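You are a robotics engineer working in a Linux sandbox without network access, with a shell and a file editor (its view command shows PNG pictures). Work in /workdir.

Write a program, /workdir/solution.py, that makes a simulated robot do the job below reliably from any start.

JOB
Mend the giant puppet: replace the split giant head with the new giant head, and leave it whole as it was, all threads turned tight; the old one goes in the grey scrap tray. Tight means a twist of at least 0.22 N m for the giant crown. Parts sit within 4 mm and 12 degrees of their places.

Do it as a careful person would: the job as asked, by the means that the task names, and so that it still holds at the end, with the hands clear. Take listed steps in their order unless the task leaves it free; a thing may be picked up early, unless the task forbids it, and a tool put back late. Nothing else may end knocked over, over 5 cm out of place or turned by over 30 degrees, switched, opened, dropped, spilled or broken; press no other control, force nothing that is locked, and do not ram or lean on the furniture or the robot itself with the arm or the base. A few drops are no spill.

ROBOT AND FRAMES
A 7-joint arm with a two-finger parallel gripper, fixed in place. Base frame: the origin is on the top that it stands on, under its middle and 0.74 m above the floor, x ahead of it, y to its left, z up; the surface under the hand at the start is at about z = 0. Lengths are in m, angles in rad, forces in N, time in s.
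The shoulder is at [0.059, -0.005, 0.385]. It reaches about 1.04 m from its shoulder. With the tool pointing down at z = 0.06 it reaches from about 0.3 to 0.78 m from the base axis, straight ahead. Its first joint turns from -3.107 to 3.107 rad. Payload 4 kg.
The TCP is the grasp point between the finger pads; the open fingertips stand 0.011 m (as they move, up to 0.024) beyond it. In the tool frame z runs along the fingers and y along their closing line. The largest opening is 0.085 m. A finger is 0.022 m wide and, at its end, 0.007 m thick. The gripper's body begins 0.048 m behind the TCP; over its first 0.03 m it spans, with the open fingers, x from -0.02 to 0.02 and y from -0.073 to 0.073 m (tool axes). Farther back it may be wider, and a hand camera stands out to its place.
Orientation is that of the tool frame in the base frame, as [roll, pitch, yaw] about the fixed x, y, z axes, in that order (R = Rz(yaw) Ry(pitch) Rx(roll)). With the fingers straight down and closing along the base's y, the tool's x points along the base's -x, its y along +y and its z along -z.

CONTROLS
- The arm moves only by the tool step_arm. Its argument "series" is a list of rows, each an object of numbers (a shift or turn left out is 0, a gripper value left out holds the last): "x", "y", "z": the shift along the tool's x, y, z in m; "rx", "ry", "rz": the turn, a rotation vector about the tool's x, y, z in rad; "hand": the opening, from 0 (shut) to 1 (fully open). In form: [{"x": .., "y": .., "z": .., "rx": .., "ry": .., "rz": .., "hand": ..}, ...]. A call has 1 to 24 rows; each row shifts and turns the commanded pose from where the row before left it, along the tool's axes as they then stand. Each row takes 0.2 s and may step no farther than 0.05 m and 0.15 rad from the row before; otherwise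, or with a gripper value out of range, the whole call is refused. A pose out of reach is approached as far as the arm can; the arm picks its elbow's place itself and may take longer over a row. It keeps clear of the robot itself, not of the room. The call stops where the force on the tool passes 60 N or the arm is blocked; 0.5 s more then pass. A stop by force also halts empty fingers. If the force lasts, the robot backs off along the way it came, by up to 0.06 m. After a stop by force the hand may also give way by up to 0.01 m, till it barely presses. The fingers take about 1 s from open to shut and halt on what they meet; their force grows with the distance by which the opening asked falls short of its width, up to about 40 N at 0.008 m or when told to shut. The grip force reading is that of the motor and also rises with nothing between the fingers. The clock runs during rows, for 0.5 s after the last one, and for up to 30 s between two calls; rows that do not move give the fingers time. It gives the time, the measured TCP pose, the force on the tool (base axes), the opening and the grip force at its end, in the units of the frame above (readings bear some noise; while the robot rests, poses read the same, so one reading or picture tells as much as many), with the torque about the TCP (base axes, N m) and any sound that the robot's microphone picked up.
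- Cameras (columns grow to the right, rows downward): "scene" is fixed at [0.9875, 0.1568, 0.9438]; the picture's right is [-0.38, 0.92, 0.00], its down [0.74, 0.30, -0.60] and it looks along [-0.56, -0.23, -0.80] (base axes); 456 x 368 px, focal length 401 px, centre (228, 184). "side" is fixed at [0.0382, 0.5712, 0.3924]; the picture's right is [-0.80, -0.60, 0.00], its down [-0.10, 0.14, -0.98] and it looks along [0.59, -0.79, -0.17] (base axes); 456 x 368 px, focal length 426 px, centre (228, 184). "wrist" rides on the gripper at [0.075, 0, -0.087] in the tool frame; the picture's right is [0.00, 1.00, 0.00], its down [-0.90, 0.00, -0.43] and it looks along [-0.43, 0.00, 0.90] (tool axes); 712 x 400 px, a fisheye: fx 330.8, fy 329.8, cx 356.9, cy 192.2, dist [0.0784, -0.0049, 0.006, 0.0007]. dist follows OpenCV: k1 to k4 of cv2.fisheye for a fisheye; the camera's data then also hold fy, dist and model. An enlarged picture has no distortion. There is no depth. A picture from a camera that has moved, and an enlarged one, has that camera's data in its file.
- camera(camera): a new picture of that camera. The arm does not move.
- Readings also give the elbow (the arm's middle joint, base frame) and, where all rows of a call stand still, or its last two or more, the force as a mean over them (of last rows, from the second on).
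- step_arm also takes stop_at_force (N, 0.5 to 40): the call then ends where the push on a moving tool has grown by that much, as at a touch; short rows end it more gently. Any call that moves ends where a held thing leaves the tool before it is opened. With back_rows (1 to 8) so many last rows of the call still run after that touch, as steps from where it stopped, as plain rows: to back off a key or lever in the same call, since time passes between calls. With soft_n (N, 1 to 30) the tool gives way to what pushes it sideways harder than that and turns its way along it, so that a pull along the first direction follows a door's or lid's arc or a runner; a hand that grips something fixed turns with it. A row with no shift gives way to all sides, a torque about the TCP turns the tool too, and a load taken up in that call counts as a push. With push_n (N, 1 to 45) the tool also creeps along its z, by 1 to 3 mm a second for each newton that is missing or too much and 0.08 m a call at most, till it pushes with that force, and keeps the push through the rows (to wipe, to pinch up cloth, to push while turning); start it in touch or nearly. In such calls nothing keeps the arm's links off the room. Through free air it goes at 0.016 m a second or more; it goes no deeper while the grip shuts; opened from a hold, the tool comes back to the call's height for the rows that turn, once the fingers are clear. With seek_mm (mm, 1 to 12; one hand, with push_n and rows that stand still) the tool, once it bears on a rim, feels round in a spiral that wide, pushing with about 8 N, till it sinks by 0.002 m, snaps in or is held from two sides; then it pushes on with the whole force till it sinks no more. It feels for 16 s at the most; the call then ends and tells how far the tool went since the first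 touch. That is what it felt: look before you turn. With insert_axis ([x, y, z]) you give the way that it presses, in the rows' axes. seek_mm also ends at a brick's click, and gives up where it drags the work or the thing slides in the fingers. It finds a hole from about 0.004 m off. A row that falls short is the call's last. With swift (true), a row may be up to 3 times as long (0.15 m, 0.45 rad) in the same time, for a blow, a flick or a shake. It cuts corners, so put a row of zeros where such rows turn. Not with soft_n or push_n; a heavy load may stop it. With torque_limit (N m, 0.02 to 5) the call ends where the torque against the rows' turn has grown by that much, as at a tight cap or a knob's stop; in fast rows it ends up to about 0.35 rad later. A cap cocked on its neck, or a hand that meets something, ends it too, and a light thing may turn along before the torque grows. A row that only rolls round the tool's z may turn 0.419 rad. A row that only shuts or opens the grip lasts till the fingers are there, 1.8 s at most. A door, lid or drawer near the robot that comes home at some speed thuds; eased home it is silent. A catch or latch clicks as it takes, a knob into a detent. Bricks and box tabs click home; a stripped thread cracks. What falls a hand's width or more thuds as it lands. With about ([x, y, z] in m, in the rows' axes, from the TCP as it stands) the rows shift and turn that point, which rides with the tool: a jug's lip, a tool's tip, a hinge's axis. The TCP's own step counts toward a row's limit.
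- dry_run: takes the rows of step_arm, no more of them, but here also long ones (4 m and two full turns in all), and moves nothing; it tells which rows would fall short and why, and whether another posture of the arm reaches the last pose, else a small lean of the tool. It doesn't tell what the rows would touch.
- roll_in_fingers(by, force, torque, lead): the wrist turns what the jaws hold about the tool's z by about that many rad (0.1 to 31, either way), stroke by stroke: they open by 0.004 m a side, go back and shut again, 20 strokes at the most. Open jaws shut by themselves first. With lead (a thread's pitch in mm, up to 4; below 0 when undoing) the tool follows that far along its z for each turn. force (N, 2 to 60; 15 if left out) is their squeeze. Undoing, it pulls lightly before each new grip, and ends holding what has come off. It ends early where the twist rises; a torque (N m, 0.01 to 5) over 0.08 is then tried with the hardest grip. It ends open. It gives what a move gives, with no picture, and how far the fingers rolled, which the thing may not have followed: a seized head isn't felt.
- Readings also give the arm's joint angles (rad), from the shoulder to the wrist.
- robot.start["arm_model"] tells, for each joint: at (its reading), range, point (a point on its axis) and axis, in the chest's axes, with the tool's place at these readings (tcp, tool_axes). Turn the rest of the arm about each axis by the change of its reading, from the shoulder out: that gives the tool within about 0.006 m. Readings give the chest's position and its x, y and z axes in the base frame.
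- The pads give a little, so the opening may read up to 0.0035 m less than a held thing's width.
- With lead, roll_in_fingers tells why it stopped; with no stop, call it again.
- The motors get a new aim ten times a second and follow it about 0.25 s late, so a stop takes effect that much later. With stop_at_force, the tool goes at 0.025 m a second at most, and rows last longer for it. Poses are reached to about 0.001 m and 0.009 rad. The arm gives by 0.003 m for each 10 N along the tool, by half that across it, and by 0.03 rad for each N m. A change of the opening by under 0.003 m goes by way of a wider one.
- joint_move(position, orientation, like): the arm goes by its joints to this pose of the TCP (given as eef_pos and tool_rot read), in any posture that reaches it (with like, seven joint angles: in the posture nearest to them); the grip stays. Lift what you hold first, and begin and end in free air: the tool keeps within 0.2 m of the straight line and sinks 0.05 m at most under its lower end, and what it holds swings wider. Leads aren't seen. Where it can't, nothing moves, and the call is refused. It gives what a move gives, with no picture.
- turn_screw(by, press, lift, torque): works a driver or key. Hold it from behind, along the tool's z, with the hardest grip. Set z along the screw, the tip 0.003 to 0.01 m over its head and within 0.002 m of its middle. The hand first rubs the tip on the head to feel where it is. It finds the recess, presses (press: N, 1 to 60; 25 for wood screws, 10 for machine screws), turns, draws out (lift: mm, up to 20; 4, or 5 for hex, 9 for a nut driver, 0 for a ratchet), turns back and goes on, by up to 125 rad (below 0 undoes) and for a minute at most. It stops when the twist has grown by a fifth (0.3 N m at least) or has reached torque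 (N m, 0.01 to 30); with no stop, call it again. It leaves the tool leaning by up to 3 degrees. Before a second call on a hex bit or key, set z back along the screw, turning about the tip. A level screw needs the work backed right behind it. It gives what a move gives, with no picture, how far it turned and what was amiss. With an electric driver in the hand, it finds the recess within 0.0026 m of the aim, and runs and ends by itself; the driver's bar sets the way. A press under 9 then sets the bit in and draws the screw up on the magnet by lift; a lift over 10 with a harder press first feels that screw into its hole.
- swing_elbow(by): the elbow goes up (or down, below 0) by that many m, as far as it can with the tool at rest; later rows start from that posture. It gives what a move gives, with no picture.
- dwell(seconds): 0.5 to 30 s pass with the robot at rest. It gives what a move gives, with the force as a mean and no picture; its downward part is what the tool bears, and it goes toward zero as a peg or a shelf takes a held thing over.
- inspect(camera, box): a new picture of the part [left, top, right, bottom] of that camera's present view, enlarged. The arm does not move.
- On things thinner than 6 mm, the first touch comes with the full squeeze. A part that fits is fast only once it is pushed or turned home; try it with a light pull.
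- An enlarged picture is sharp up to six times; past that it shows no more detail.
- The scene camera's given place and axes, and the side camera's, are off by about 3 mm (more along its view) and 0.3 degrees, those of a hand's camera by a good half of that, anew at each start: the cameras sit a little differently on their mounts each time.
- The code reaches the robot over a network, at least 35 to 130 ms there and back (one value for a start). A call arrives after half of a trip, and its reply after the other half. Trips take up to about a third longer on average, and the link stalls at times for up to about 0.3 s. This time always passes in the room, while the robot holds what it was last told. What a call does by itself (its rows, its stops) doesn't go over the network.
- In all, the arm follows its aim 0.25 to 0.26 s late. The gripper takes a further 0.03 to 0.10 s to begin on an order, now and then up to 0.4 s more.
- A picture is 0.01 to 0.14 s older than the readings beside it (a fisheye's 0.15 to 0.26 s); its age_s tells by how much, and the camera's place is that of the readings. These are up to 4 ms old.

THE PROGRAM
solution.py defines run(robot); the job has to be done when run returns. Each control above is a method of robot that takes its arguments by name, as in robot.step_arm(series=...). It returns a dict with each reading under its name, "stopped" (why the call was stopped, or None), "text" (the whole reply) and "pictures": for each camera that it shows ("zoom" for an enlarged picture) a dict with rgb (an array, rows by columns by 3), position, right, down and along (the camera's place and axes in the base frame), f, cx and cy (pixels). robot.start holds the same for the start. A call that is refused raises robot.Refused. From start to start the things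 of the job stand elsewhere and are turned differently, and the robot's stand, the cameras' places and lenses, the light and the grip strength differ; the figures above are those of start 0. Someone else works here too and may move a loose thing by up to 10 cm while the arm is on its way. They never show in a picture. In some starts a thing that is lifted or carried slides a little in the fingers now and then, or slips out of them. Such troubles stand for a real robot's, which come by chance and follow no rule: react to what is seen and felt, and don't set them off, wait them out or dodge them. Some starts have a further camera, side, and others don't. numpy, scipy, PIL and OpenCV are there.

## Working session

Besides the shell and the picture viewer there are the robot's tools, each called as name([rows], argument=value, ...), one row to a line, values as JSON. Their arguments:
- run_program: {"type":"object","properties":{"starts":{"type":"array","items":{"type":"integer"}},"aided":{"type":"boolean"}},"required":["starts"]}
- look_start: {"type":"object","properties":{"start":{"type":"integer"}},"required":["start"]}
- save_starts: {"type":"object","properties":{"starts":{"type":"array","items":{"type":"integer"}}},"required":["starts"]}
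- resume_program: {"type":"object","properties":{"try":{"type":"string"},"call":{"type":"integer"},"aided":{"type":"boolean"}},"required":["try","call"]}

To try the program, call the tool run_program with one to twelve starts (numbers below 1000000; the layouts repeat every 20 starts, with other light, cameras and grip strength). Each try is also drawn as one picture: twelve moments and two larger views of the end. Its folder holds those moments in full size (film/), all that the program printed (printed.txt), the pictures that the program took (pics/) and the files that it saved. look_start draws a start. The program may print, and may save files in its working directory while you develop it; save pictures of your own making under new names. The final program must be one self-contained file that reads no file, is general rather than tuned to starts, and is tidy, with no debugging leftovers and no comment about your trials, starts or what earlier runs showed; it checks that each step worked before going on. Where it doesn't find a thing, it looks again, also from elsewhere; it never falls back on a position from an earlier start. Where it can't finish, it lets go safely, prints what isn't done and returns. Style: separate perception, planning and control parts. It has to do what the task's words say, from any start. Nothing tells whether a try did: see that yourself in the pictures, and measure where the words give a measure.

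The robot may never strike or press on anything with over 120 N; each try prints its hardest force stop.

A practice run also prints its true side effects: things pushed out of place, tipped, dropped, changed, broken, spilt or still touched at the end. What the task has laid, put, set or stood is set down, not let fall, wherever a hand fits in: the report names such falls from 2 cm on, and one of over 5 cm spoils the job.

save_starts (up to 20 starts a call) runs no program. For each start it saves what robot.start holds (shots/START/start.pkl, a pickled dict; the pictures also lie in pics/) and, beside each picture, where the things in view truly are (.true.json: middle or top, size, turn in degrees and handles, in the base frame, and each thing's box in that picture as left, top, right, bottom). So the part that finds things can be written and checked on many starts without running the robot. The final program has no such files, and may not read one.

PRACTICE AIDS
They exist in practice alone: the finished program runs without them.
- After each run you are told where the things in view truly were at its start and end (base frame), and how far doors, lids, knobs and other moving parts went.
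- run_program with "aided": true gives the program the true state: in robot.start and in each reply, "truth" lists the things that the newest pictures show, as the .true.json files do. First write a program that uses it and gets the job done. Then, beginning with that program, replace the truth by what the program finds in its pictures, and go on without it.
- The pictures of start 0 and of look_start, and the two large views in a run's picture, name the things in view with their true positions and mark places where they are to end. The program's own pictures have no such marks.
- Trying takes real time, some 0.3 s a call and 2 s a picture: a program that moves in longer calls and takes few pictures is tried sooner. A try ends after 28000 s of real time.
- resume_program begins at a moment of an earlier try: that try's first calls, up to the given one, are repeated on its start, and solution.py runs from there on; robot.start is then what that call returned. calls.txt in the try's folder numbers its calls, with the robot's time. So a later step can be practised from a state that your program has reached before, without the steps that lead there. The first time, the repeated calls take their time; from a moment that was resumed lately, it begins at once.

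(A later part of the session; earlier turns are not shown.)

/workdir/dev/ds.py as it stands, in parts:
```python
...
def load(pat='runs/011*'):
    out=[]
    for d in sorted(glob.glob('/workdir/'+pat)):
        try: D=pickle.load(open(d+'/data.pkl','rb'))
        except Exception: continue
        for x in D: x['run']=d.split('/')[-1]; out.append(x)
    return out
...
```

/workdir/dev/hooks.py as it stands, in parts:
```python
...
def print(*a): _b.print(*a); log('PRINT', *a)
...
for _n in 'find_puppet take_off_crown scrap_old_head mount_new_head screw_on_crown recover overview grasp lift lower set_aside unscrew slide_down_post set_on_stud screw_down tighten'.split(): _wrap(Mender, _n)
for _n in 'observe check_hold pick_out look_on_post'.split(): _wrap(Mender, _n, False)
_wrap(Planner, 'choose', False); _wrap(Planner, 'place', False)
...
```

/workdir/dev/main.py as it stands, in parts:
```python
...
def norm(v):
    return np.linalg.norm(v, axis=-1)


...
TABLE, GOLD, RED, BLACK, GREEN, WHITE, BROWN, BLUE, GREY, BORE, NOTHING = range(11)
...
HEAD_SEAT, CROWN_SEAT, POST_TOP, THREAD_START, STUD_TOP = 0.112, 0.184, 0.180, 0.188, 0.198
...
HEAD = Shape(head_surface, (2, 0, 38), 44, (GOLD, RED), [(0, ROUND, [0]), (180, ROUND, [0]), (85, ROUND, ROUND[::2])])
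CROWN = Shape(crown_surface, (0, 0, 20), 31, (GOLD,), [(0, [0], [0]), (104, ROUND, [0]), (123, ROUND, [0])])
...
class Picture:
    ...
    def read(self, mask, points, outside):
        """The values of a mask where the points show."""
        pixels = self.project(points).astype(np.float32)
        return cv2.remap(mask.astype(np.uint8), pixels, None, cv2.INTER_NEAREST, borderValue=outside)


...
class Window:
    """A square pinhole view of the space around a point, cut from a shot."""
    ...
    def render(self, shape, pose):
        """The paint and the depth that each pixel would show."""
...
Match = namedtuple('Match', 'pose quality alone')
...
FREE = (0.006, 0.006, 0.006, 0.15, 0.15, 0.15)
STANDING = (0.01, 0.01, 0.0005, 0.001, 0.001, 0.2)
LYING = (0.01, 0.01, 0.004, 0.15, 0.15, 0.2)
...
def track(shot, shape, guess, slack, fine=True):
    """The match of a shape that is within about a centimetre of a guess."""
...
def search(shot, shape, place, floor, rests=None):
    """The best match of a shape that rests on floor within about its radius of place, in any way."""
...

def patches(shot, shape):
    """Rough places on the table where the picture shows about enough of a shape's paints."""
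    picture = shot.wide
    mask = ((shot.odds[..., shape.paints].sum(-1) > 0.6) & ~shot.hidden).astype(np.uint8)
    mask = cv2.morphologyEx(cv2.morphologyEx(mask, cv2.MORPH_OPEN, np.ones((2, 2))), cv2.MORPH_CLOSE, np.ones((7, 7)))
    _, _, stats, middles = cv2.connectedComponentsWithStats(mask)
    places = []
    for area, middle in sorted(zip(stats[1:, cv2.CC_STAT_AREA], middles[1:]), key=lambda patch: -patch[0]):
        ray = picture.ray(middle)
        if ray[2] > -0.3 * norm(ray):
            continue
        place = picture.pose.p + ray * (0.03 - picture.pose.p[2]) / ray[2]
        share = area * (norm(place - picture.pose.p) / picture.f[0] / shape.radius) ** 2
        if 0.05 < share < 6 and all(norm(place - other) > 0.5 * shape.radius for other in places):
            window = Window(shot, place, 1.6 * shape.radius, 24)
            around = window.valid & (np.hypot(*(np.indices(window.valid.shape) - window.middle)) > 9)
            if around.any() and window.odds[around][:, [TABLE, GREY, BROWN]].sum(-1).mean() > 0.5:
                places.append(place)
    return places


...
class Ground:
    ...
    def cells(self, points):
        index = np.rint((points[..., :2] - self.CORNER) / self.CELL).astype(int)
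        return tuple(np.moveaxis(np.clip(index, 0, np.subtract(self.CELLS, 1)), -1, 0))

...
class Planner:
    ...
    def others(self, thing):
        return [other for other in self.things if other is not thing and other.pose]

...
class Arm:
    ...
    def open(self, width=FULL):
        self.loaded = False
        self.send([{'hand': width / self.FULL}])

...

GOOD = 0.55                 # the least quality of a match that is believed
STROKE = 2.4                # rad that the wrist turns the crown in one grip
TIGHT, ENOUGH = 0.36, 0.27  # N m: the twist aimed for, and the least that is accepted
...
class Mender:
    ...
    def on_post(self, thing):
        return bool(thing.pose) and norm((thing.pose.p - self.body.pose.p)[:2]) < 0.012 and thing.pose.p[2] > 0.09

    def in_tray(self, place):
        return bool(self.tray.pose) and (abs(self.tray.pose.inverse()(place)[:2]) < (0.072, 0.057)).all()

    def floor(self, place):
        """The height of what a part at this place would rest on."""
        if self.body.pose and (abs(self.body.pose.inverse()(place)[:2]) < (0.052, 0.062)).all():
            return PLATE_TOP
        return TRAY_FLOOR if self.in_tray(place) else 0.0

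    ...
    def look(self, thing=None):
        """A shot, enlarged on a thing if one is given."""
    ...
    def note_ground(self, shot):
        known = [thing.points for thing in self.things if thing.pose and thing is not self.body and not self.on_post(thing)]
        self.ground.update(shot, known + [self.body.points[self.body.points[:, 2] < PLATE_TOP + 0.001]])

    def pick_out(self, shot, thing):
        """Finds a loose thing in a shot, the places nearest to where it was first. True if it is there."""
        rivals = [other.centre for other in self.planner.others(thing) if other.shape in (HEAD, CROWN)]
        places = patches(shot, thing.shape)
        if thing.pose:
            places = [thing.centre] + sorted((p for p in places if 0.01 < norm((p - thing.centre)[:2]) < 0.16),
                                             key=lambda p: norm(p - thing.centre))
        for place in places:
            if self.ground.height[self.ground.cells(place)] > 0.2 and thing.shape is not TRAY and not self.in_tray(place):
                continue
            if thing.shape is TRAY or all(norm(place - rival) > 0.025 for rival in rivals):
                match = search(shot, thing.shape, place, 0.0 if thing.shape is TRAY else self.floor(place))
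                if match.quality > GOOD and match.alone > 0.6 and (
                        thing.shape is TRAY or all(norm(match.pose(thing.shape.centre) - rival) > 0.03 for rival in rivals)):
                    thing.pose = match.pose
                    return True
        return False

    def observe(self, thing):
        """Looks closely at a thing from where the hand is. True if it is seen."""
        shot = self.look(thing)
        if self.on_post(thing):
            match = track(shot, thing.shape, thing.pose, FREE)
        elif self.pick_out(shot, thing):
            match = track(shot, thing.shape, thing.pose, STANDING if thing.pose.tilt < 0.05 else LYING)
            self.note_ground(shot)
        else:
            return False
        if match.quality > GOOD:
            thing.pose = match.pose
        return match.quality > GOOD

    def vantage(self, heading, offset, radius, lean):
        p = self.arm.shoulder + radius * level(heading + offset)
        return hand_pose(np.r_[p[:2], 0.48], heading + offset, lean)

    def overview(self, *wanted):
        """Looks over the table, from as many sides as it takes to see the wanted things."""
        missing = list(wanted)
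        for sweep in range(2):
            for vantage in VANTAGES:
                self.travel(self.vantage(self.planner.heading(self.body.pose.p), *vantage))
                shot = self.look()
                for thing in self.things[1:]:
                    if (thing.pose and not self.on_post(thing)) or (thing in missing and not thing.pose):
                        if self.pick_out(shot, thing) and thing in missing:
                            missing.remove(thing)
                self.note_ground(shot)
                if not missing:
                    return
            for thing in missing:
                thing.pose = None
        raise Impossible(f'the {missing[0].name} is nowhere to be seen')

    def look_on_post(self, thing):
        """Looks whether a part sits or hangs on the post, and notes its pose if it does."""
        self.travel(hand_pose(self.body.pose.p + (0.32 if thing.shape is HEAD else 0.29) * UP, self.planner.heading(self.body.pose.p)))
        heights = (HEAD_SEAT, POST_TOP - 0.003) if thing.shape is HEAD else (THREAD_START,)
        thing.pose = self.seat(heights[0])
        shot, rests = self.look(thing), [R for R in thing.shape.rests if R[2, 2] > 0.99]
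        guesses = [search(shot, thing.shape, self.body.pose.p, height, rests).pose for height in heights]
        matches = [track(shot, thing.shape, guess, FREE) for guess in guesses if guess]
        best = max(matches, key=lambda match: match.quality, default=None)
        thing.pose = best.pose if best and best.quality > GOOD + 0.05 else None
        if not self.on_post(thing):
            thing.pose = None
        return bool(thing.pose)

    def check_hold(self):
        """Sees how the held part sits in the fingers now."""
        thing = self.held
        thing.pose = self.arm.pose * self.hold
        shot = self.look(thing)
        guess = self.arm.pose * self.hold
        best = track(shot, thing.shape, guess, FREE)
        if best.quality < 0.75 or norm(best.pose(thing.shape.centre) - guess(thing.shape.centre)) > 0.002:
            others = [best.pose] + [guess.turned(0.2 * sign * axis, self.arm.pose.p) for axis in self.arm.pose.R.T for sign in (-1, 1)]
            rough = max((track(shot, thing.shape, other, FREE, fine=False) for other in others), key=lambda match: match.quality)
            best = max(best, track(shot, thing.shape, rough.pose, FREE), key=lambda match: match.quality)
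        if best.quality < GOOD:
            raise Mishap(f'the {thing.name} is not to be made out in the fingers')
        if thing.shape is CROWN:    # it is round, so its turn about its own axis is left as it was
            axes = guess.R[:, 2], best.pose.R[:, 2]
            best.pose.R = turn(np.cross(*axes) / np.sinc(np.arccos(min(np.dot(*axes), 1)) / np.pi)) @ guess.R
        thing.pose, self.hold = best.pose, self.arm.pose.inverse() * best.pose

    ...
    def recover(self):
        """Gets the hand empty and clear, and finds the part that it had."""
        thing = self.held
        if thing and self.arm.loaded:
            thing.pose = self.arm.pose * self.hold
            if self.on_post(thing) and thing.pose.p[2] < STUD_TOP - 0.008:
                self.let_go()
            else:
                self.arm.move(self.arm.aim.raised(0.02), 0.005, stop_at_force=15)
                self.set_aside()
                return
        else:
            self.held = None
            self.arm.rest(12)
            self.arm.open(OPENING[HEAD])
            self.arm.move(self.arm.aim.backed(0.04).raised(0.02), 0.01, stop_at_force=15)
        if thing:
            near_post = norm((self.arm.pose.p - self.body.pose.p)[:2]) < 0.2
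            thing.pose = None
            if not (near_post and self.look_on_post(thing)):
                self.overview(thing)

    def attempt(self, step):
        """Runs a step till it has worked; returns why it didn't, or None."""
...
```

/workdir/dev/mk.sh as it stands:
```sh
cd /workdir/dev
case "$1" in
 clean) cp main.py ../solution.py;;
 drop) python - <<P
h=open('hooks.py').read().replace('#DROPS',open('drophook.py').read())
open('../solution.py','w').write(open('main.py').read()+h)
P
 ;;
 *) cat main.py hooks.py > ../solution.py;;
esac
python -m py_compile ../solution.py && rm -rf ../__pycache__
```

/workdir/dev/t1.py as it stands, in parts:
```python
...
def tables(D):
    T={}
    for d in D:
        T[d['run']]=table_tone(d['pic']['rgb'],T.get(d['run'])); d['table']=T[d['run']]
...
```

```bash
cd /workdir; cat > dev/ed.py <<'E'
s=open('/workdir/dev/main.py').read()
def rep(a,b,n=1):
    global s
    assert s.count(a)==n,(s.count(a),a)
    s=s.replace(a,b)
def between(a,b,new):
    global s
    i=s.index(a); j=s.index(b,i)
    s=s[:i]+new+s[j:]
def save(): open('/workdir/dev/main.py','w').write(s)
E
cd dev; python - <<'E'
from ed import *
rep('''def patches(shot, shape):''','''def is_chipped(shot, pose):
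    """Whether pale wood shows through the paint of a head that is seen from the side."""
    window = Window(shot, pose(HEAD.centre), 1.2 * HEAD.radius, 160)
    paint = cv2.medianBlur(window.render(HEAD, pose)[0], 3)
    core = (cv2.erode(np.isin(paint, (RED, BLACK)).astype(np.uint8), np.ones((7, 7))) > 0) & window.valid
    if not core.any():
        return False
    red, blue, light = np.moveaxis(window.tone, -1, 0)
    pale = (red > 0) & (red < 0.3) & (blue > 0.15) & (blue < 0.42) & (light > np.median(light[core]) + 0.3)
    return cv2.morphologyEx(pale.astype(np.uint8), cv2.MORPH_OPEN, np.ones((3, 3)))[core].mean() > 0.025


def patches(shot, shape):''')
between("    def pick_out(self","    def vantage(self",'''    def sightings(self, shot, thing):
        """Yields the poses in which a shot seems to show a loose thing, the nearest to where it was first."""
        is_part = thing is not self.tray
        rivals = [other.centre for other in self.planner.others(thing) if is_part and other.shape in (HEAD, CROWN)]
        places = patches(shot, thing.shape)
        if thing.pose:
            last = thing.centre
            places = [last] + sorted((p for p in places if 0.01 < norm((p - last)[:2]) < 0.16), key=lambda p: norm(p - last))
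        for place in places:
            built_up = is_part and self.ground.height[self.ground.cells(place)] > 0.2 and not self.in_tray(place)
            if not built_up and all(norm(place - rival) > 0.025 for rival in rivals):
                match = search(shot, thing.shape, place, self.floor(place) if is_part else 0.0)
                if match.quality > GOOD and match.alone > 0.6 and all(
                        norm(match.pose(thing.shape.centre) - rival) > 0.03 for rival in rivals):
                    yield match.pose

    def observe(self, thing):
        """Looks closely at a thing from where the hand is. True if it is seen. A fallen head is told by its paint."""
        shot, mounted = self.look(thing), self.on_post(thing)
        for guess in [thing.pose] if mounted else self.sightings(shot, thing):
            match = track(shot, thing.shape, guess, FREE if mounted else STANDING if guess.tilt < 0.05 else LYING)
            fallen_head = thing.shape is HEAD and 1.0 < match.pose.tilt < 2.0
            if match.quality > GOOD and not (fallen_head and is_chipped(shot, match.pose) != (thing is self.old)):
                thing.pose = match.pose
                if not mounted:
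                    self.note_ground(shot)
                return True
        return False

    def spot(self, shot, thing):
        """Finds a thing in a wide shot and makes sure of it in an enlarged one."""
        last = thing.pose
        for pose in self.sightings(shot, thing):
            thing.pose = pose
            if self.observe(thing):
                return True
        thing.pose = last
        return False

''')
between("                for thing in self.things[1:]:\n","                self.note_ground(shot)\n                if not missing",'''                for thing in self.things[1:]:
                    if thing.pose and thing not in wanted and not self.on_post(thing):
                        thing.pose = next(self.sightings(shot, thing), thing.pose)
                missing = [thing for thing in missing if not self.spot(shot, thing)]
''')
rep('''            if not (near_post and self.look_on_post(thing)):
                self.overview(thing)
''','''            if not (near_post and self.look_on_post(thing)):
                twins = [other for other in self.planner.others(thing) if other.shape is thing.shape and not self.on_post(other)]
                self.overview(*twins, thing)
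''')
save()
h=open('hooks.py').read()
h=h.replace("'observe check_hold pick_out look_on_post'","'observe check_hold look_on_post'")
open('hooks.py','w').write(h)
E
sh mk.sh; cat > t5.py <<'E'
from t1 import *
D=ds.load('runs/011_start[1-4]*')+ds.load('runs/012*')
for d in D: d['offset']=np.zeros(3)
D=[d for d in D if 'scene' not in d['tag']]; tables(D)
from collections import defaultdict
R=defaultdict(list)
for d in D:
    tag=d['tag']
    if not d['zoom']: continue
    name={'old_tray':'split giant head','new_near':'new giant head','new_far':'new giant head','crown_far':'giant crown','crown_near':'giant crown'}.get(tag)
    if tag.startswith(('drop_near','drop_far')): name=tag.split(' ',1)[1]
    if tag in('old_top','post'):
        s=shot(d,d['table']); c=np.array([x for x in D if x['run']==d['run']][0]['truth']['giant crown']['centre'])
        for sh,hs in ((CROWN,[THREAD_START]),)+(((HEAD,[HEAD_SEAT,0.177]),) if tag=='post' else ()):
            for h in hs:
                g=search(s,sh,c,h,[R_ for R_ in sh.rests if R_[2,2]>0.99]).pose
                m=track(s,sh,g,FREE) if g else Match(0,0,0)
                R[tag,'crown' if sh is CROWN else 'head',h].append(round(m.quality,2))
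        continue
    t=name and d['truth'].get(name)
    if not t or len(R[tag,'x'])>=6: continue
    s=shot(d,d['table']); sh=HEAD if 'crown' in name else CROWN
    m=search(s,sh,np.array(t['centre']),0)
    R[tag,'x'].append((round(float(m.quality),2),round(float(m.alone),2)))
for k,v in R.items(): print(k,*v)
E
time python t5.py
```

```text
('old_top', 'crown', 0.188) 0.44 0.43 0.38 0.38 0.4 0.57 0.38 0.6
('old_tray', 'x') (0.67, 0.45) (0.66, 0.48) (0.53, 0.47) (0.66, 0.45) (0.69, 0.49) (0.68, 0.45)
('new_far', 'x') (0.58, 0.33) (0.41, 0.43) (0.73, 0.43) (0.8, 0.47) (0.41, 0.49) (0.71, 0.45)
('new_near', 'x') (0.57, 0.32) (0.75, 0.25) (0.87, 0.34) (0.88, 0.35) (0.78, 0.08) (0.78, 0.39)
('crown_far', 'x') (0.0, 0.0) (0.0, 0.0) (0.0, 0.0) (0.0, 0.0) (0.0, 0.0) (0.0, 0.0)
('crown_near', 'x') (0.0, 0.0) (0.39, 0.92) (0.0, 0.0) (0.0, 0.0) (0.0, 0.0) (0.0, 0.0)
('drop_far split giant head', 'x') (0.53, 0.72) (0.57, 0.69) (0.53, 0.72) (0.0, 0.0) (0.0, 0.0) (0.0, 0.0)
('drop_near split giant head', 'x') (0.53, 0.77) (0.67, 0.73) (0.68, 0.58) (0.47, 0.68) (0.63, 0.77) (0.0, 0.0)
('post', 'crown', 0.188) 0 0 0 0 0 0 0 0 0 0 0 0 0 0 0 0
('post', 'head', 0.112) 0 0 0 0 0 0 0 0 0 0 0 0 0 0 0 0
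('post', 'head', 0.177) 0 0 0 0 0 0 0 0 0 0 0 0 0 0 0 0
('drop_far giant crown', 'x') (0.0, 0.0) (0.0, 0.0) (0.0, 0.0) (0.0, 0.0) (0.0, 0.0) (0.0, 0.0)
('drop_near giant crown', 'x') (0.0, 0.0) (0.0, 0.0) (0.0, 0.0) (0.0, 0.0) (0.0, 0.0) (0.0, 0.0)
('drop_far new giant head', 'x') (0.0, 0.0) (0.0, 0.0) (0.0, 0.0) (0.55, 0.53) (0.62, 0.56) (0.0, 0.0)
('drop_near new giant head', 'x') (0.0, 0.0) (0.0, 0.0) (0.47, 0.48) (0.0, 0.0) (0.0, 0.0) (0.66, 0.45)
real	1m45.099s
user	1m39.518s
sys	0m4.414s
```

```bash
cd /workdir/dev; cat > t6.py <<'E'
from t1 import *
D=ds.load('runs/01[12]*')
for d in D: d['offset']=np.zeros(3)
D=[d for d in D if 'scene' not in d['tag']]; tables(D)
from collections import defaultdict
R=defaultdict(list)
def parts(s,sh,pose):
    w=Window(s,pose(sh.centre),1.35*sh.radius,100); paint=w.render(sh,pose)[0]; o={}
    for k in np.unique(paint[paint!=NOTHING]):
        core=(cv2.erode((paint==k).astype(np.uint8),None)>0)&w.valid
        if core.any(): o[int(k)]=(int(core.sum()),round(float(w.odds[core,k].mean()),2))
    return o
for d in D:
    tag=d['tag']
    if tag in('old_top','crownB','done') and d['zoom']:
        s=shot(d,d['table']); c=np.array([x for x in D if x['run']==d['run']][0]['truth']['giant crown']['centre'])
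        g=search(s,CROWN,c,THREAD_START,CROWN.rests[:1]).pose
        m=track(s,CROWN,g,FREE) if g else Match(0,0,0)
        print(tag,d['run'],'%.2f %.2f'%m[1:],g and (m.pose.p-c+[0,0,0.208]).round(3),g and parts(s,CROWN,m.pose))
E
python t6.py | sort
```

```text
crownB 011_start1 0.94 0.56 [-0.    0.    0.18] {1: (1335, 0.93), 3: (118, 0.89)}
crownB 011_start10 0.95 0.54 [ 0.001 -0.     0.184] {1: (1338, 0.94), 3: (117, 0.88)}
crownB 011_start12 0.94 0.56 [-0.     0.     0.185] {1: (1334, 0.94), 3: (120, 0.86)}
crownB 011_start15 0.92 0.55 [-0.001  0.001  0.178] {1: (1338, 0.92), 3: (103, 0.81)}
crownB 011_start16 0.94 0.55 [-0.     0.     0.181] {1: (1334, 0.94), 3: (116, 0.86)}
crownB 011_start17 0.93 0.55 [-0.001  0.001  0.185] {1: (1337, 0.92), 3: (123, 0.89)}
crownB 011_start2 0.94 0.53 [ 0.    -0.001  0.185] {1: (1334, 0.94), 3: (116, 0.84)}
crownB 011_start3 0.95 0.56 [0.001 0.    0.178] {1: (1333, 0.95), 3: (116, 0.86)}
crownB 011_start4 0.91 0.55 [-0.002  0.     0.184] {1: (1333, 0.94), 3: (123, 0.66)}
crownB 011_start6 0.96 0.59 [-0.     0.     0.179] {1: (1338, 0.95), 3: (113, 0.88)}
crownB 011_start7 0.92 0.57 [0.001 0.002 0.184] {1: (1334, 0.92), 3: (105, 0.78)}
crownB 011_start8 0.94 0.56 [-0.001 -0.002  0.184] {1: (1339, 0.93), 3: (115, 0.89)}
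crownB 012_start0 0.93 0.54 [0.002 0.001 0.186] {1: (1332, 0.94), 3: (116, 0.75)}
crownB 012_start11 0.90 0.57 [0.001 0.    0.183] {1: (1333, 0.92), 3: (111, 0.66)}
crownB 012_start13 0.92 0.56 [-0.003  0.002  0.179] {1: (1331, 0.93), 3: (118, 0.78)}
crownB 012_start14 0.94 0.59 [-0.    -0.     0.184] {1: (1337, 0.92), 3: (116, 0.85)}
crownB 012_start18 0.94 0.55 [-0.001 -0.001  0.183] {1: (1338, 0.94), 3: (110, 0.81)}
crownB 012_start19 0.94 0.53 [0.    0.003 0.184] {1: (1340, 0.94), 3: (119, 0.85)}
crownB 012_start24 0.96 0.55 [-0.001 -0.     0.183] {1: (1337, 0.95), 3: (116, 0.89)}
crownB 012_start9 0.94 0.47 [-0.001  0.002  0.182] {1: (1333, 0.93), 3: (112, 0.86)}
done 011_start10 0.95 0.56 [0.001 0.    0.184] {1: (1339, 0.94), 3: (116, 0.89)}
done 011_start12 0.94 0.57 [-0.001  0.001  0.185] {1: (1334, 0.93), 3: (112, 0.89)}
done 011_start15 0.91 0.56 [-0.001  0.001  0.178] {1: (1335, 0.92), 3: (104, 0.78)}
done 011_start16 0.94 0.55 [-0.     0.001  0.181] {1: (1345, 0.93), 3: (93, 0.86)}
done 011_start17 0.92 0.64 [0.001 0.    0.185] {1: (1332, 0.9), 3: (122, 0.89)}
done 011_start2 0.94 0.55 [ 0.    -0.001  0.185] {1: (1337, 0.94), 3: (117, 0.84)}
done 011_start3 0.95 0.55 [ 0.001 -0.     0.178] {1: (1335, 0.94), 3: (107, 0.86)}
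done 011_start4 0.90 0.55 [-0.002  0.001  0.183] {1: (1335, 0.93), 3: (120, 0.64)}
done 011_start6 0.96 0.61 [-0.    -0.     0.179] {1: (1333, 0.95), 3: (118, 0.87)}
old_top 011_start10 0.44 0.87 [0.002 0.007 0.177] {1: (1354, 0.74), 3: (231, 0.04)}
old_top 011_start12 0.43 0.87 [0.003 0.005 0.177] {1: (1353, 0.74), 3: (235, 0.04)}
old_top 011_start15 0.38 0.90 [0.006 0.003 0.173] {1: (1355, 0.74), 3: (237, 0.01)}
old_top 011_start16 0.38 0.88 [0.002 0.007 0.176] {1: (1352, 0.75), 3: (236, 0.01)}
old_top 011_start17 0.40 0.88 [0.001 0.007 0.179] {1: (1358, 0.72), 3: (240, 0.02)}
old_top 011_start2 0.57 0.88 [0.003 0.006 0.181] {1: (1342, 0.83), 3: (111, 0.04)}
old_top 011_start3 0.38 0.88 [0.006 0.004 0.175] {1: (1358, 0.74), 3: (237, 0.01)}
old_top 011_start4 0.60 0.89 [0.002 0.004 0.18 ] {1: (1338, 0.84), 3: (98, 0.04)}
old_top 011_start6 0.73 0.77 [0.007 0.019 0.196] {1: (1347, 0.82), 3: (31, 0.13)}
old_top 011_start7 0.61 0.88 [0.    0.007 0.181] {1: (1340, 0.84), 3: (96, 0.04)}
old_top 011_start8 0.46 0.89 [0.007 0.003 0.177] {1: (1354, 0.73), 3: (240, 0.06)}
```

```bash
cd /workdir/dev; python - <<'E'
from ed import *
rep("        thing.pose = best.pose if best and best.quality > GOOD + 0.05 else None\n","        thing.pose = best.pose if best and best.quality > (SURE if thing.shape is CROWN else GOOD) else None\n")
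rep("GOOD = 0.55                 # the least quality of a match that is believed\n","GOOD, SURE = 0.55, 0.75     # the quality of a match that is believed, and of one that needs no second guess\n")
rep("        if best.quality < 0.75 or","        if best.quality < SURE or")
save()
E
sh mk.sh
```

```text
(no output)
```

run_program(starts=[0,1,4,5,6,7,8,9,10,11,12,13], aided=true)

```text
start 0: the program ran to its end; ended at 713 s after 512 calls; force stops 0; side effects: none; picture: runs/016_start0/film.png
truly, at the start (base frame, m): new giant head middle [0.43, 0.019, 0.036], turned -143.0 degrees; giant crown middle [0.493, -0.147, 0.208], turned 171.0 degrees; split giant head middle [0.494, -0.143, 0.148], turned 171.0 degrees; grey scrap tray top [0.744, -0.198, 0.004], turned 171.0 degrees
truly, at the end (base frame, m): new giant head middle [0.494, -0.143, 0.148], turned 171.0 degrees; giant crown middle [0.493, -0.147, 0.208], turned -136.0 degrees; split giant head middle [0.745, -0.197, 0.04], turned -99.0 degrees; grey scrap tray top [0.744, -0.198, 0.004], turned 171.0 degrees
Trying again: something is under the new head.
The crown is tight at 0.36 N m.
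The puppet is mended.

start 1: the program ran to its end; ended at 627 s after 448 calls; force stops 0; side effects: none; picture: runs/016_start1/film.png
truly, at the start (base frame, m): new giant head middle [0.279, -0.204, 0.036], turned 142.0 degrees; giant crown middle [0.493, -0.217, 0.208], turned 171.0 degrees; split giant head middle [0.494, -0.214, 0.148], turned 171.0 degrees; grey scrap tray top [0.737, -0.223, 0.004], turned 148.0 degrees; blue paint tin middle [0.347, 0.131, 0.025], turned 175.0 degrees
truly, at the end (base frame, m): new giant head middle [0.494, -0.213, 0.148], turned 170.0 degrees; giant crown middle [0.493, -0.217, 0.208], turned -139.0 degrees; split giant head middle [0.736, -0.222, 0.04], turned -114.0 degrees; grey scrap tray top [0.737, -0.223, 0.004], turned 148.0 degrees
The crown is tight at 0.37 N m.
The puppet is mended.

start 4: the program ran to its end; ended at 598 s after 426 calls; force stops 0; side effects: none; picture: runs/016_start4/film.png
truly, at the start (base frame, m): new giant head middle [0.528, -0.082, 0.036], turned 121.0 degrees; giant crown middle [0.493, -0.217, 0.208], turned 171.0 degrees; split giant head middle [0.494, -0.214, 0.148], turned 171.0 degrees; grey scrap tray top [0.71, -0.19, 0.004], turned -150.0 degrees
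truly, at the end (base frame, m): new giant head middle [0.493, -0.213, 0.148], turned 171.0 degrees; giant crown middle [0.493, -0.217, 0.208], turned -139.0 degrees; split giant head middle [0.709, -0.189, 0.04], turned -99.0 degrees; grey scrap tray top [0.71, -0.19, 0.004], turned -150.0 degrees
The crown is tight at 0.44 N m.
The puppet is mended.

start 5: the program ran to its end; ended at 398 s after 261 calls; force stops 0; side effects: none; picture: runs/016_start5/film.png
truly, at the start (base frame, m): new giant head middle [0.564, -0.124, 0.036], turned 160.0 degrees; giant crown middle [0.493, -0.288, 0.208], turned 171.0 degrees; split giant head middle [0.494, -0.284, 0.148], turned 171.0 degrees; grey scrap tray top [0.745, -0.338, 0.004], turned -176.0 degrees
truly, at the end (base frame, m): new giant head middle [0.637, -0.258, 0.036], turned -93.0 degrees; giant crown middle [0.38, -0.14, 0.024], turned -174.0 degrees; split giant head middle [0.741, -0.338, 0.04], turned -115.0 degrees; grey scrap tray top [0.745, -0.338, 0.004], turned -176.0 degrees
Trying again: it slipped out of the fingers.
Not done: mounting the new head (the new head lies where the hand cannot get at it); screwing the crown on (the new head is not on).

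start 6: the program ran to its end; ended at 666 s after 469 calls; force stops 0; side effects: none; picture: runs/016_start6/film.png
truly, at the start (base frame, m): new giant head middle [0.252, -0.141, 0.036], turned 122.0 degrees; giant crown middle [0.422, -0.359, 0.208], turned 171.0 degrees; split giant head middle [0.423, -0.355, 0.148], turned 171.0 degrees; grey scrap tray top [0.696, -0.3, 0.004], turned 138.0 degrees
truly, at the end (base frame, m): new giant head middle [0.423, -0.355, 0.148], turned 171.0 degrees; giant crown middle [0.422, -0.359, 0.208], turned -158.0 degrees; split giant head middle [0.696, -0.3, 0.04], turned -114.0 degrees; grey scrap tray top [0.696, -0.3, 0.004], turned 138.0 degrees
The crown is tight at 0.49 N m.
The puppet is mended.

start 7: the program ran to its end; ended at 1185 s after 797 calls; force stops 0; side effects: none; picture: runs/016_start7/film.png
truly, at the start (base frame, m): new giant head middle [0.549, -0.232, 0.036], turned -10.0 degrees; giant crown middle [0.493, -0.359, 0.208], turned 171.0 degrees; split giant head middle [0.494, -0.355, 0.148], turned 171.0 degrees; grey scrap tray top [0.746, -0.416, 0.004], turned -167.0 degrees
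truly, at the end (base frame, m): new giant head middle [0.494, -0.355, 0.148], turned 171.0 degrees; giant crown middle [0.493, -0.359, 0.208], turned -135.0 degrees; split giant head middle [0.3, -0.381, 0.027], turned -145.0 degrees; grey scrap tray top [0.746, -0.416, 0.004], turned -167.0 degrees
Trying again: the tray is not where it was.
Trying again: the tray is not where it was.
Trying again: the tray is not where it was.
Trying again: the tray is not where it was.
Trying again: the tray is not where it was.
Trying again: the tray is not where it was.
Trying again: the tray is not where it was.
The crown is tight at 0.39 N m.
Not done: putting the split head in the tray (the tray is not where it was).

start 8: the program ran to its end; ended at 630 s after 438 calls; force stops 0; side effects: none; picture: runs/016_start8/film.png
truly, at the start (base frame, m): new giant head middle [0.082, -0.245, 0.036], turned 66.0 degrees; giant crown middle [0.145, -0.452, 0.208], turned 126.0 degrees; split giant head middle [0.148, -0.45, 0.148], turned 126.0 degrees; grey scrap tray top [0.374, -0.607, 0.004], turned 95.0 degrees
truly, at the end (base frame, m): new giant head middle [0.148, -0.45, 0.148], turned 126.0 degrees; giant crown middle [0.145, -0.452, 0.208], turned 174.0 degrees; split giant head middle [0.374, -0.605, 0.04], turned -159.0 degrees; grey scrap tray top [0.374, -0.607, 0.004], turned 95.0 degrees
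The crown is tight at 0.36 N m.
The puppet is mended.

start 9: the program ran to its end; ended at 642 s after 441 calls; force stops 0; side effects: none; picture: runs/016_start9/film.png
truly, at the start (base frame, m): new giant head middle [0.323, -0.123, 0.036], turned 100.0 degrees; giant crown middle [0.422, -0.217, 0.208], turned 171.0 degrees; split giant head middle [0.423, -0.214, 0.148], turned 171.0 degrees; grey scrap tray top [0.648, -0.131, 0.004], turned -173.0 degrees; giant leaflet middle [0.379, -0.482, 0.133], turned 171.0 degrees
truly, at the end (base frame, m): new giant head middle [0.423, -0.213, 0.148], turned 171.0 degrees; giant crown middle [0.422, -0.217, 0.208], turned -121.0 degrees; split giant head middle [0.644, -0.131, 0.04], turned -99.0 degrees; grey scrap tray top [0.648, -0.131, 0.004], turned -173.0 degrees
The crown is tight at 0.39 N m.
The puppet is mended.

start 10: the program ran to its end; ended at 559 s after 398 calls; force stops 0; side effects: none; picture: runs/016_start10/film.png
truly, at the start (base frame, m): new giant head middle [0.368, -0.113, 0.036], turned 35.0 degrees; giant crown middle [0.493, -0.217, 0.208], turned 171.0 degrees; split giant head middle [0.494, -0.214, 0.148], turned 171.0 degrees; grey scrap tray top [0.773, -0.182, 0.004], turned -169.0 degrees; blue paint tin middle [0.347, 0.131, 0.025], turned 175.0 degrees
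truly, at the end (base frame, m): new giant head middle [0.493, -0.213, 0.148], turned 171.0 degrees; giant crown middle [0.493, -0.217, 0.208], turned -142.0 degrees; split giant head middle [0.774, -0.181, 0.04], turned -99.0 degrees; grey scrap tray top [0.773, -0.182, 0.004], turned -169.0 degrees
The crown is tight at 0.38 N m.
The puppet is mended.

start 11: the program ran to its end; ended at 634 s after 435 calls; force stops 0; side effects: none; picture: runs/016_start11/film.png
truly, at the start (base frame, m): new giant head middle [0.205, -0.205, 0.036], turned 32.0 degrees; giant crown middle [0.387, -0.253, 0.208], turned 171.0 degrees; split giant head middle [0.388, -0.249, 0.148], turned 171.0 degrees; grey scrap tray top [0.677, -0.225, 0.004], turned -160.0 degrees
truly, at the end (base frame, m): new giant head middle [0.388, -0.249, 0.148], turned 171.0 degrees; giant crown middle [0.387, -0.253, 0.208], turned -83.0 degrees; split giant head middle [0.675, -0.225, 0.04], turned -113.0 degrees; grey scrap tray top [0.677, -0.225, 0.004], turned -160.0 degrees
Trying again: it slipped out of the fingers.
The crown is tight at 0.37 N m.
The puppet is mended.

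start 12: the program ran to its end; ended at 614 s after 421 calls; force stops 0; side effects: none; picture: runs/016_start12/film.png
truly, at the start (base frame, m): new giant head middle [0.206, -0.187, 0.036], turned -159.0 degrees; giant crown middle [0.422, -0.217, 0.208], turned 171.0 degrees; split giant head middle [0.423, -0.214, 0.148], turned 171.0 degrees; grey scrap tray top [0.682, -0.24, 0.004], turned 154.0 degrees
truly, at the end (base frame, m): new giant head middle [0.423, -0.214, 0.148], turned 171.0 degrees; giant crown middle [0.422, -0.217, 0.208], turned -142.0 degrees; split giant head middle [0.68, -0.239, 0.04], turned -114.0 degrees; grey scrap tray top [0.682, -0.24, 0.004], turned 154.0 degrees
The crown is tight at 0.44 N m.
The puppet is mended.

start 13: the program ran to its end; ended at 631 s after 482 calls; force stops 0; side effects: none; picture: runs/016_start13/film.png
truly, at the start (base frame, m): new giant head middle [0.25, -0.185, 0.036], turned 71.0 degrees; giant crown middle [0.422, -0.217, 0.208], turned 171.0 degrees; split giant head middle [0.423, -0.214, 0.148], turned 171.0 degrees; grey scrap tray top [0.655, -0.126, 0.004], turned 136.0 degrees
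truly, at the end (base frame, m): new giant head middle [0.423, -0.213, 0.148], turned 171.0 degrees; giant crown middle [0.422, -0.217, 0.208], turned -144.0 degrees; split giant head middle [0.654, -0.126, 0.04], turned -99.0 degrees; grey scrap tray top [0.655, -0.126, 0.004], turned 136.0 degrees
Trying again: the new head does not go down the post.
The crown is tight at 0.41 N m.
The puppet is mended.
```

```bash
cd /workdir; sed -n '/> mount_new_head/,$p' runs/016_start5/log.txt | cut -c1-170 | head -70; echo; sed -n '/> scrap_old_head/,$p' runs/016_start7/log.txt | cut -c1-170 | head -36
```

```text
 > mount_new_head() #205 t=282
   > overview(new head) #205 t=282
     - observe(new head) True [ 560.9 -129.    -0.2] tilt 0 err [-1.7 -1.1 -0.2] truetilt 0 dyaw -0 q 0.93 0.98 cpu 4.8
   < overview(new head)  [ 560.9 -129.    -0.2] tilt 0 err [-1.7 -1.1 -0.2] truetilt 0 dyaw -0  cpu 12.4
   > grasp(new head) #211 t=300
     - choose(new head) twist -1.67 lean 0.00 -> [ 492.8 -288.   112. ] tilt 0.00 [ 560.9 -129.    -0.2] tilt 0 err [-1.7 -1.1 -0.2] truetilt 0 dyaw -0  cpu 0.3
     - observe(new head) True [ 562.8 -128.    -0.2] tilt 0 err [ 0.3 -0.1 -0.2] truetilt 0 dyaw -0 q 0.96 0.95 cpu 4.2
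     - choose(new head) twist -1.67 lean 0.00 -> [ 492.8 -288.   112. ] tilt 0.00 [ 562.8 -128.    -0.2] tilt 0 err [ 0.3 -0.1 -0.2] truetilt 0 dyaw -0  cpu 0.3
   < grasp(new head)  [ 562.8 -128.    -0.2] tilt 0 err [-0.7 -0.1 -0.2] truetilt 0 dyaw -0  cpu 5.6
   > lift(new head) #230 t=331
     - check_hold(new head)  [ 562.5 -127.3   11.9] tilt 1 err [ 0.1  0.7 -0. ] truetilt 0 dyaw -1 q 0.90 0.93 cpu 0.8
   < lift(new head)  [ 562.5 -127.3   11.9] tilt 1 err [ 0.1  0.7 -0. ] truetilt 0 dyaw -1  cpu 0.8
   > slide_down_post(new head) #234 t=333
      #235 [0.545, -0.1855, 0.1311] F [0.4, -1.5, 0.7] T -0.01 w 0.0001 stopped in row 10: the held thing left the tool
PRINT Trying again: it slipped out of the fingers.
 > recover(new head) #235 t=336
   - look_on_post(new head) False pose None q 0.90 0.93 cpu 0.9
   > overview(split head,new head) #242 t=350
     - observe(split head) True [ 741.9 -340.4    3.9] tilt 0 err [-2.9 -0.6 -0.1] truetilt 0 dyaw 0 q 0.82 1.00 cpu 4.8
     - observe(new head) True [ 631.3 -258.6   72.4] tilt 180 err [-1.5 -0.8  0.4] truetilt 180 q 0.95 0.98 cpu 4.5
   < overview(split head,new head)  [ 741.9 -340.4    3.9] tilt 0 err [-2.9 -0.6 -0.1] truetilt 0 dyaw 0 [ 631.3 -258.6   72.4] tilt 180 err [-1.5 -0.8  0.4] truetilt 180
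 < recover(new head)  [ 631.3 -258.6   72.4] tilt 180 err [-1.5 -0.8  0.4] truetilt 180  cpu 17.6
 > mount_new_head() #251 t=369
   > overview(new head) #251 t=369
     - observe(new head) True [ 631.3 -258.8   72.4] tilt 180 err [-1.4 -1.   0.4] truetilt 180 q 0.95 0.98 cpu 4.7
   < overview(new head)  [ 631.3 -258.8   72.4] tilt 180 err [-1.4 -1.   0.4] truetilt 180  cpu 12.0
   > grasp(new head) #257 t=384
     - choose(new head) None [ 631.3 -258.8   72.4] tilt 180 err [-1.4 -1.   0.4] truetilt 180  cpu 0.3
     - choose(new head) None [ 631.3 -258.8   72.4] tilt 180 err [-1.4 -1.   0.4] truetilt 180  cpu 3.6
 > screw_on_crown() #259 t=396
PRINT Not done: mounting the new head (the new head lies where the hand cannot get at it); screwing the crown on (the new head is not on).
END clock 398.2 calls 261 cpu 93.315445844 min elbow 0.4732 offset [ 1.8  0.2 -0.6]

 > scrap_old_head() #160 t=223
   > overview(tray) #160 t=223
     - observe(tray) True [ 745.7 -418.    -0.5] tilt 0 err [-0.3 -2. ] q 0.95 0.99 cpu 1.4
   < overview(tray)  [ 745.7 -418.    -0.5] tilt 0 err [-0.3 -2. ]  cpu 5.8
   > grasp(split head) #166 t=234
     - choose(split head) twist -1.04 lean 0.45 -> [ 747.5 -418.8    4. ] tilt 0.00 [ 492.3 -359.5  110.5] tilt 0 err [-1.  -0.2 -1.5] truetilt 0 dyaw -0  cpu 2.0
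     - observe(split head) True [ 492.6 -358.   110.3] tilt 0 err [-0.6  0.9 -1.7] truetilt 0 dyaw -1 q 0.87 0.67 cpu 0.7
     - choose(split head) twist -1.05 lean 0.45 -> [ 747.5 -418.8    4. ] tilt 0.00 [ 492.6 -358.   110.3] tilt 0 err [-0.6  0.9 -1.7] truetilt 0 dyaw -1  cpu 1.6
   < grasp(split head)  [ 492.6 -358.   110.3] tilt 0 err [ 0.4  0.9 -1.7] truetilt 0 dyaw -1  cpu 5.5
   > lift(split head) #184 t=259
     - check_hold(split head)  [ 493.8 -360.1  209.6] tilt 3 err [0.2 0.1 0.4] truetilt 2 dyaw 0 q 0.83 0.79 cpu 1.7
   < lift(split head)  [ 493.8 -360.1  209.6] tilt 3 err [0.2 0.1 0.4] truetilt 2 dyaw 0  cpu 1.7
   - observe(tray) True [ 756.4 -398.3    0. ] tilt 0 err [10.4 17.7] q 0.85 0.97 cpu 1.3
   - place(split head) -> [ 758.3 -399.1    4. ] tilt 0.00 [ 746.4 -418.1   53.6] tilt 0 err [-0.3  0.6  0.6] truetilt 1 dyaw -0  cpu 0.0
   - observe(tray) False [ 756.4 -398.3    0. ] tilt 0 err [10.4 17.7] q 0.00 0.00 cpu 1.3
PRINT Trying again: the tray is not where it was.
 > recover(split head) #198 t=279
   > set_aside(split head) #199 t=282
     - place(split head) -> [ 661.8 -140.8    0. ] tilt 0.00 [ 757.9 -398.7   74.4] tilt 0 err [ 0.2 -0.1  0.4] truetilt 1 dyaw -0  cpu 0.1
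     > lower(split head) #201 t=288
       - check_hold(split head)  [ 659.1 -139.8   18.9] tilt 2 err [-1.4  0.3  0.1] truetilt 1 dyaw -0 q 0.87 0.98 cpu 0.7
        #206 [0.6637, -0.1423, 0.053] F [-0.8, 0.6, -0.2] T -0.01 w 0.0511 stopped in row 11: TOUCH
       - check_hold(split head)  [ 660.7 -140.3   -0.1] tilt 1 err [-1.5  1.1 -0.1] truetilt 0 dyaw -0 q 0.86 0.98 cpu 0.6
     < lower(split head)  [ 660.7 -140.3   -0.1] tilt 1 err [-1.5  1.1 -0.1] truetilt 0 dyaw -0  cpu 1.3
   < set_aside(split head)  [ 660.7 -140.3   -0.1] tilt 1 err [-1.5  1.1 -0.1] truetilt 0 dyaw -0  cpu 1.5
 < recover(split head)  [ 660.7 -140.3   -0.1] tilt 1 err [-1.5  1.1 -0.1] truetilt 0 dyaw -0  cpu 1.5
 > scrap_old_head() #211 t=298
   > overview(tray,split head) #211 t=298
     - observe(tray) True [ 745.9 -418.3   -0.5] tilt 0 err [-0.1 -2.3] q 0.95 0.99 cpu 1.4
     - observe(split head) True [ 661.7 -142.6   -0.2] tilt 0 err [-1.1 -0.9 -0.2] truetilt 0 dyaw 0 q 0.84 0.98 cpu 4.8
   < overview(tray,split head)  [ 745.9 -418.3   -0.5] tilt 0 err [-0.1 -2.3] [ 661.7 -142.6   -0.2] tilt 0 err [-1.1 -0.9 -0.2] truetilt 0 dyaw 0  cpu 13.8
   > grasp(split head) #220 t=314
     - choose(split head) twist -0.19 lean 0.45 -> [ 747.8 -419.1    4. ] tilt 0.00 [ 661.7 -142.6   -0.2] tilt 0 err [-1.1 -0.9 -0.2] truetilt 0 dyaw 0  cpu 1.4
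     - observe(split head) True [ 661.7 -141.1   -1.3] tilt 0 err [-1.1  0.7 -1.3] truetilt 0 dyaw -1 q 0.90 0.96 cpu 3.8
     - choose(split head) twist -0.20 lean 0.45 -> [ 747.7 -419.1    4. ] tilt 0.00 [ 661.7 -141.1   -1.3] tilt 0 err [-1.1  0.7 -1.3] truetilt 0 dyaw -1  cpu 1.4
   < grasp(split head)  [ 661.7 -141.1   -1.3] tilt 0 err [-1.1  0.7 -1.3] truetilt 0 dyaw 0  cpu 7.9
```

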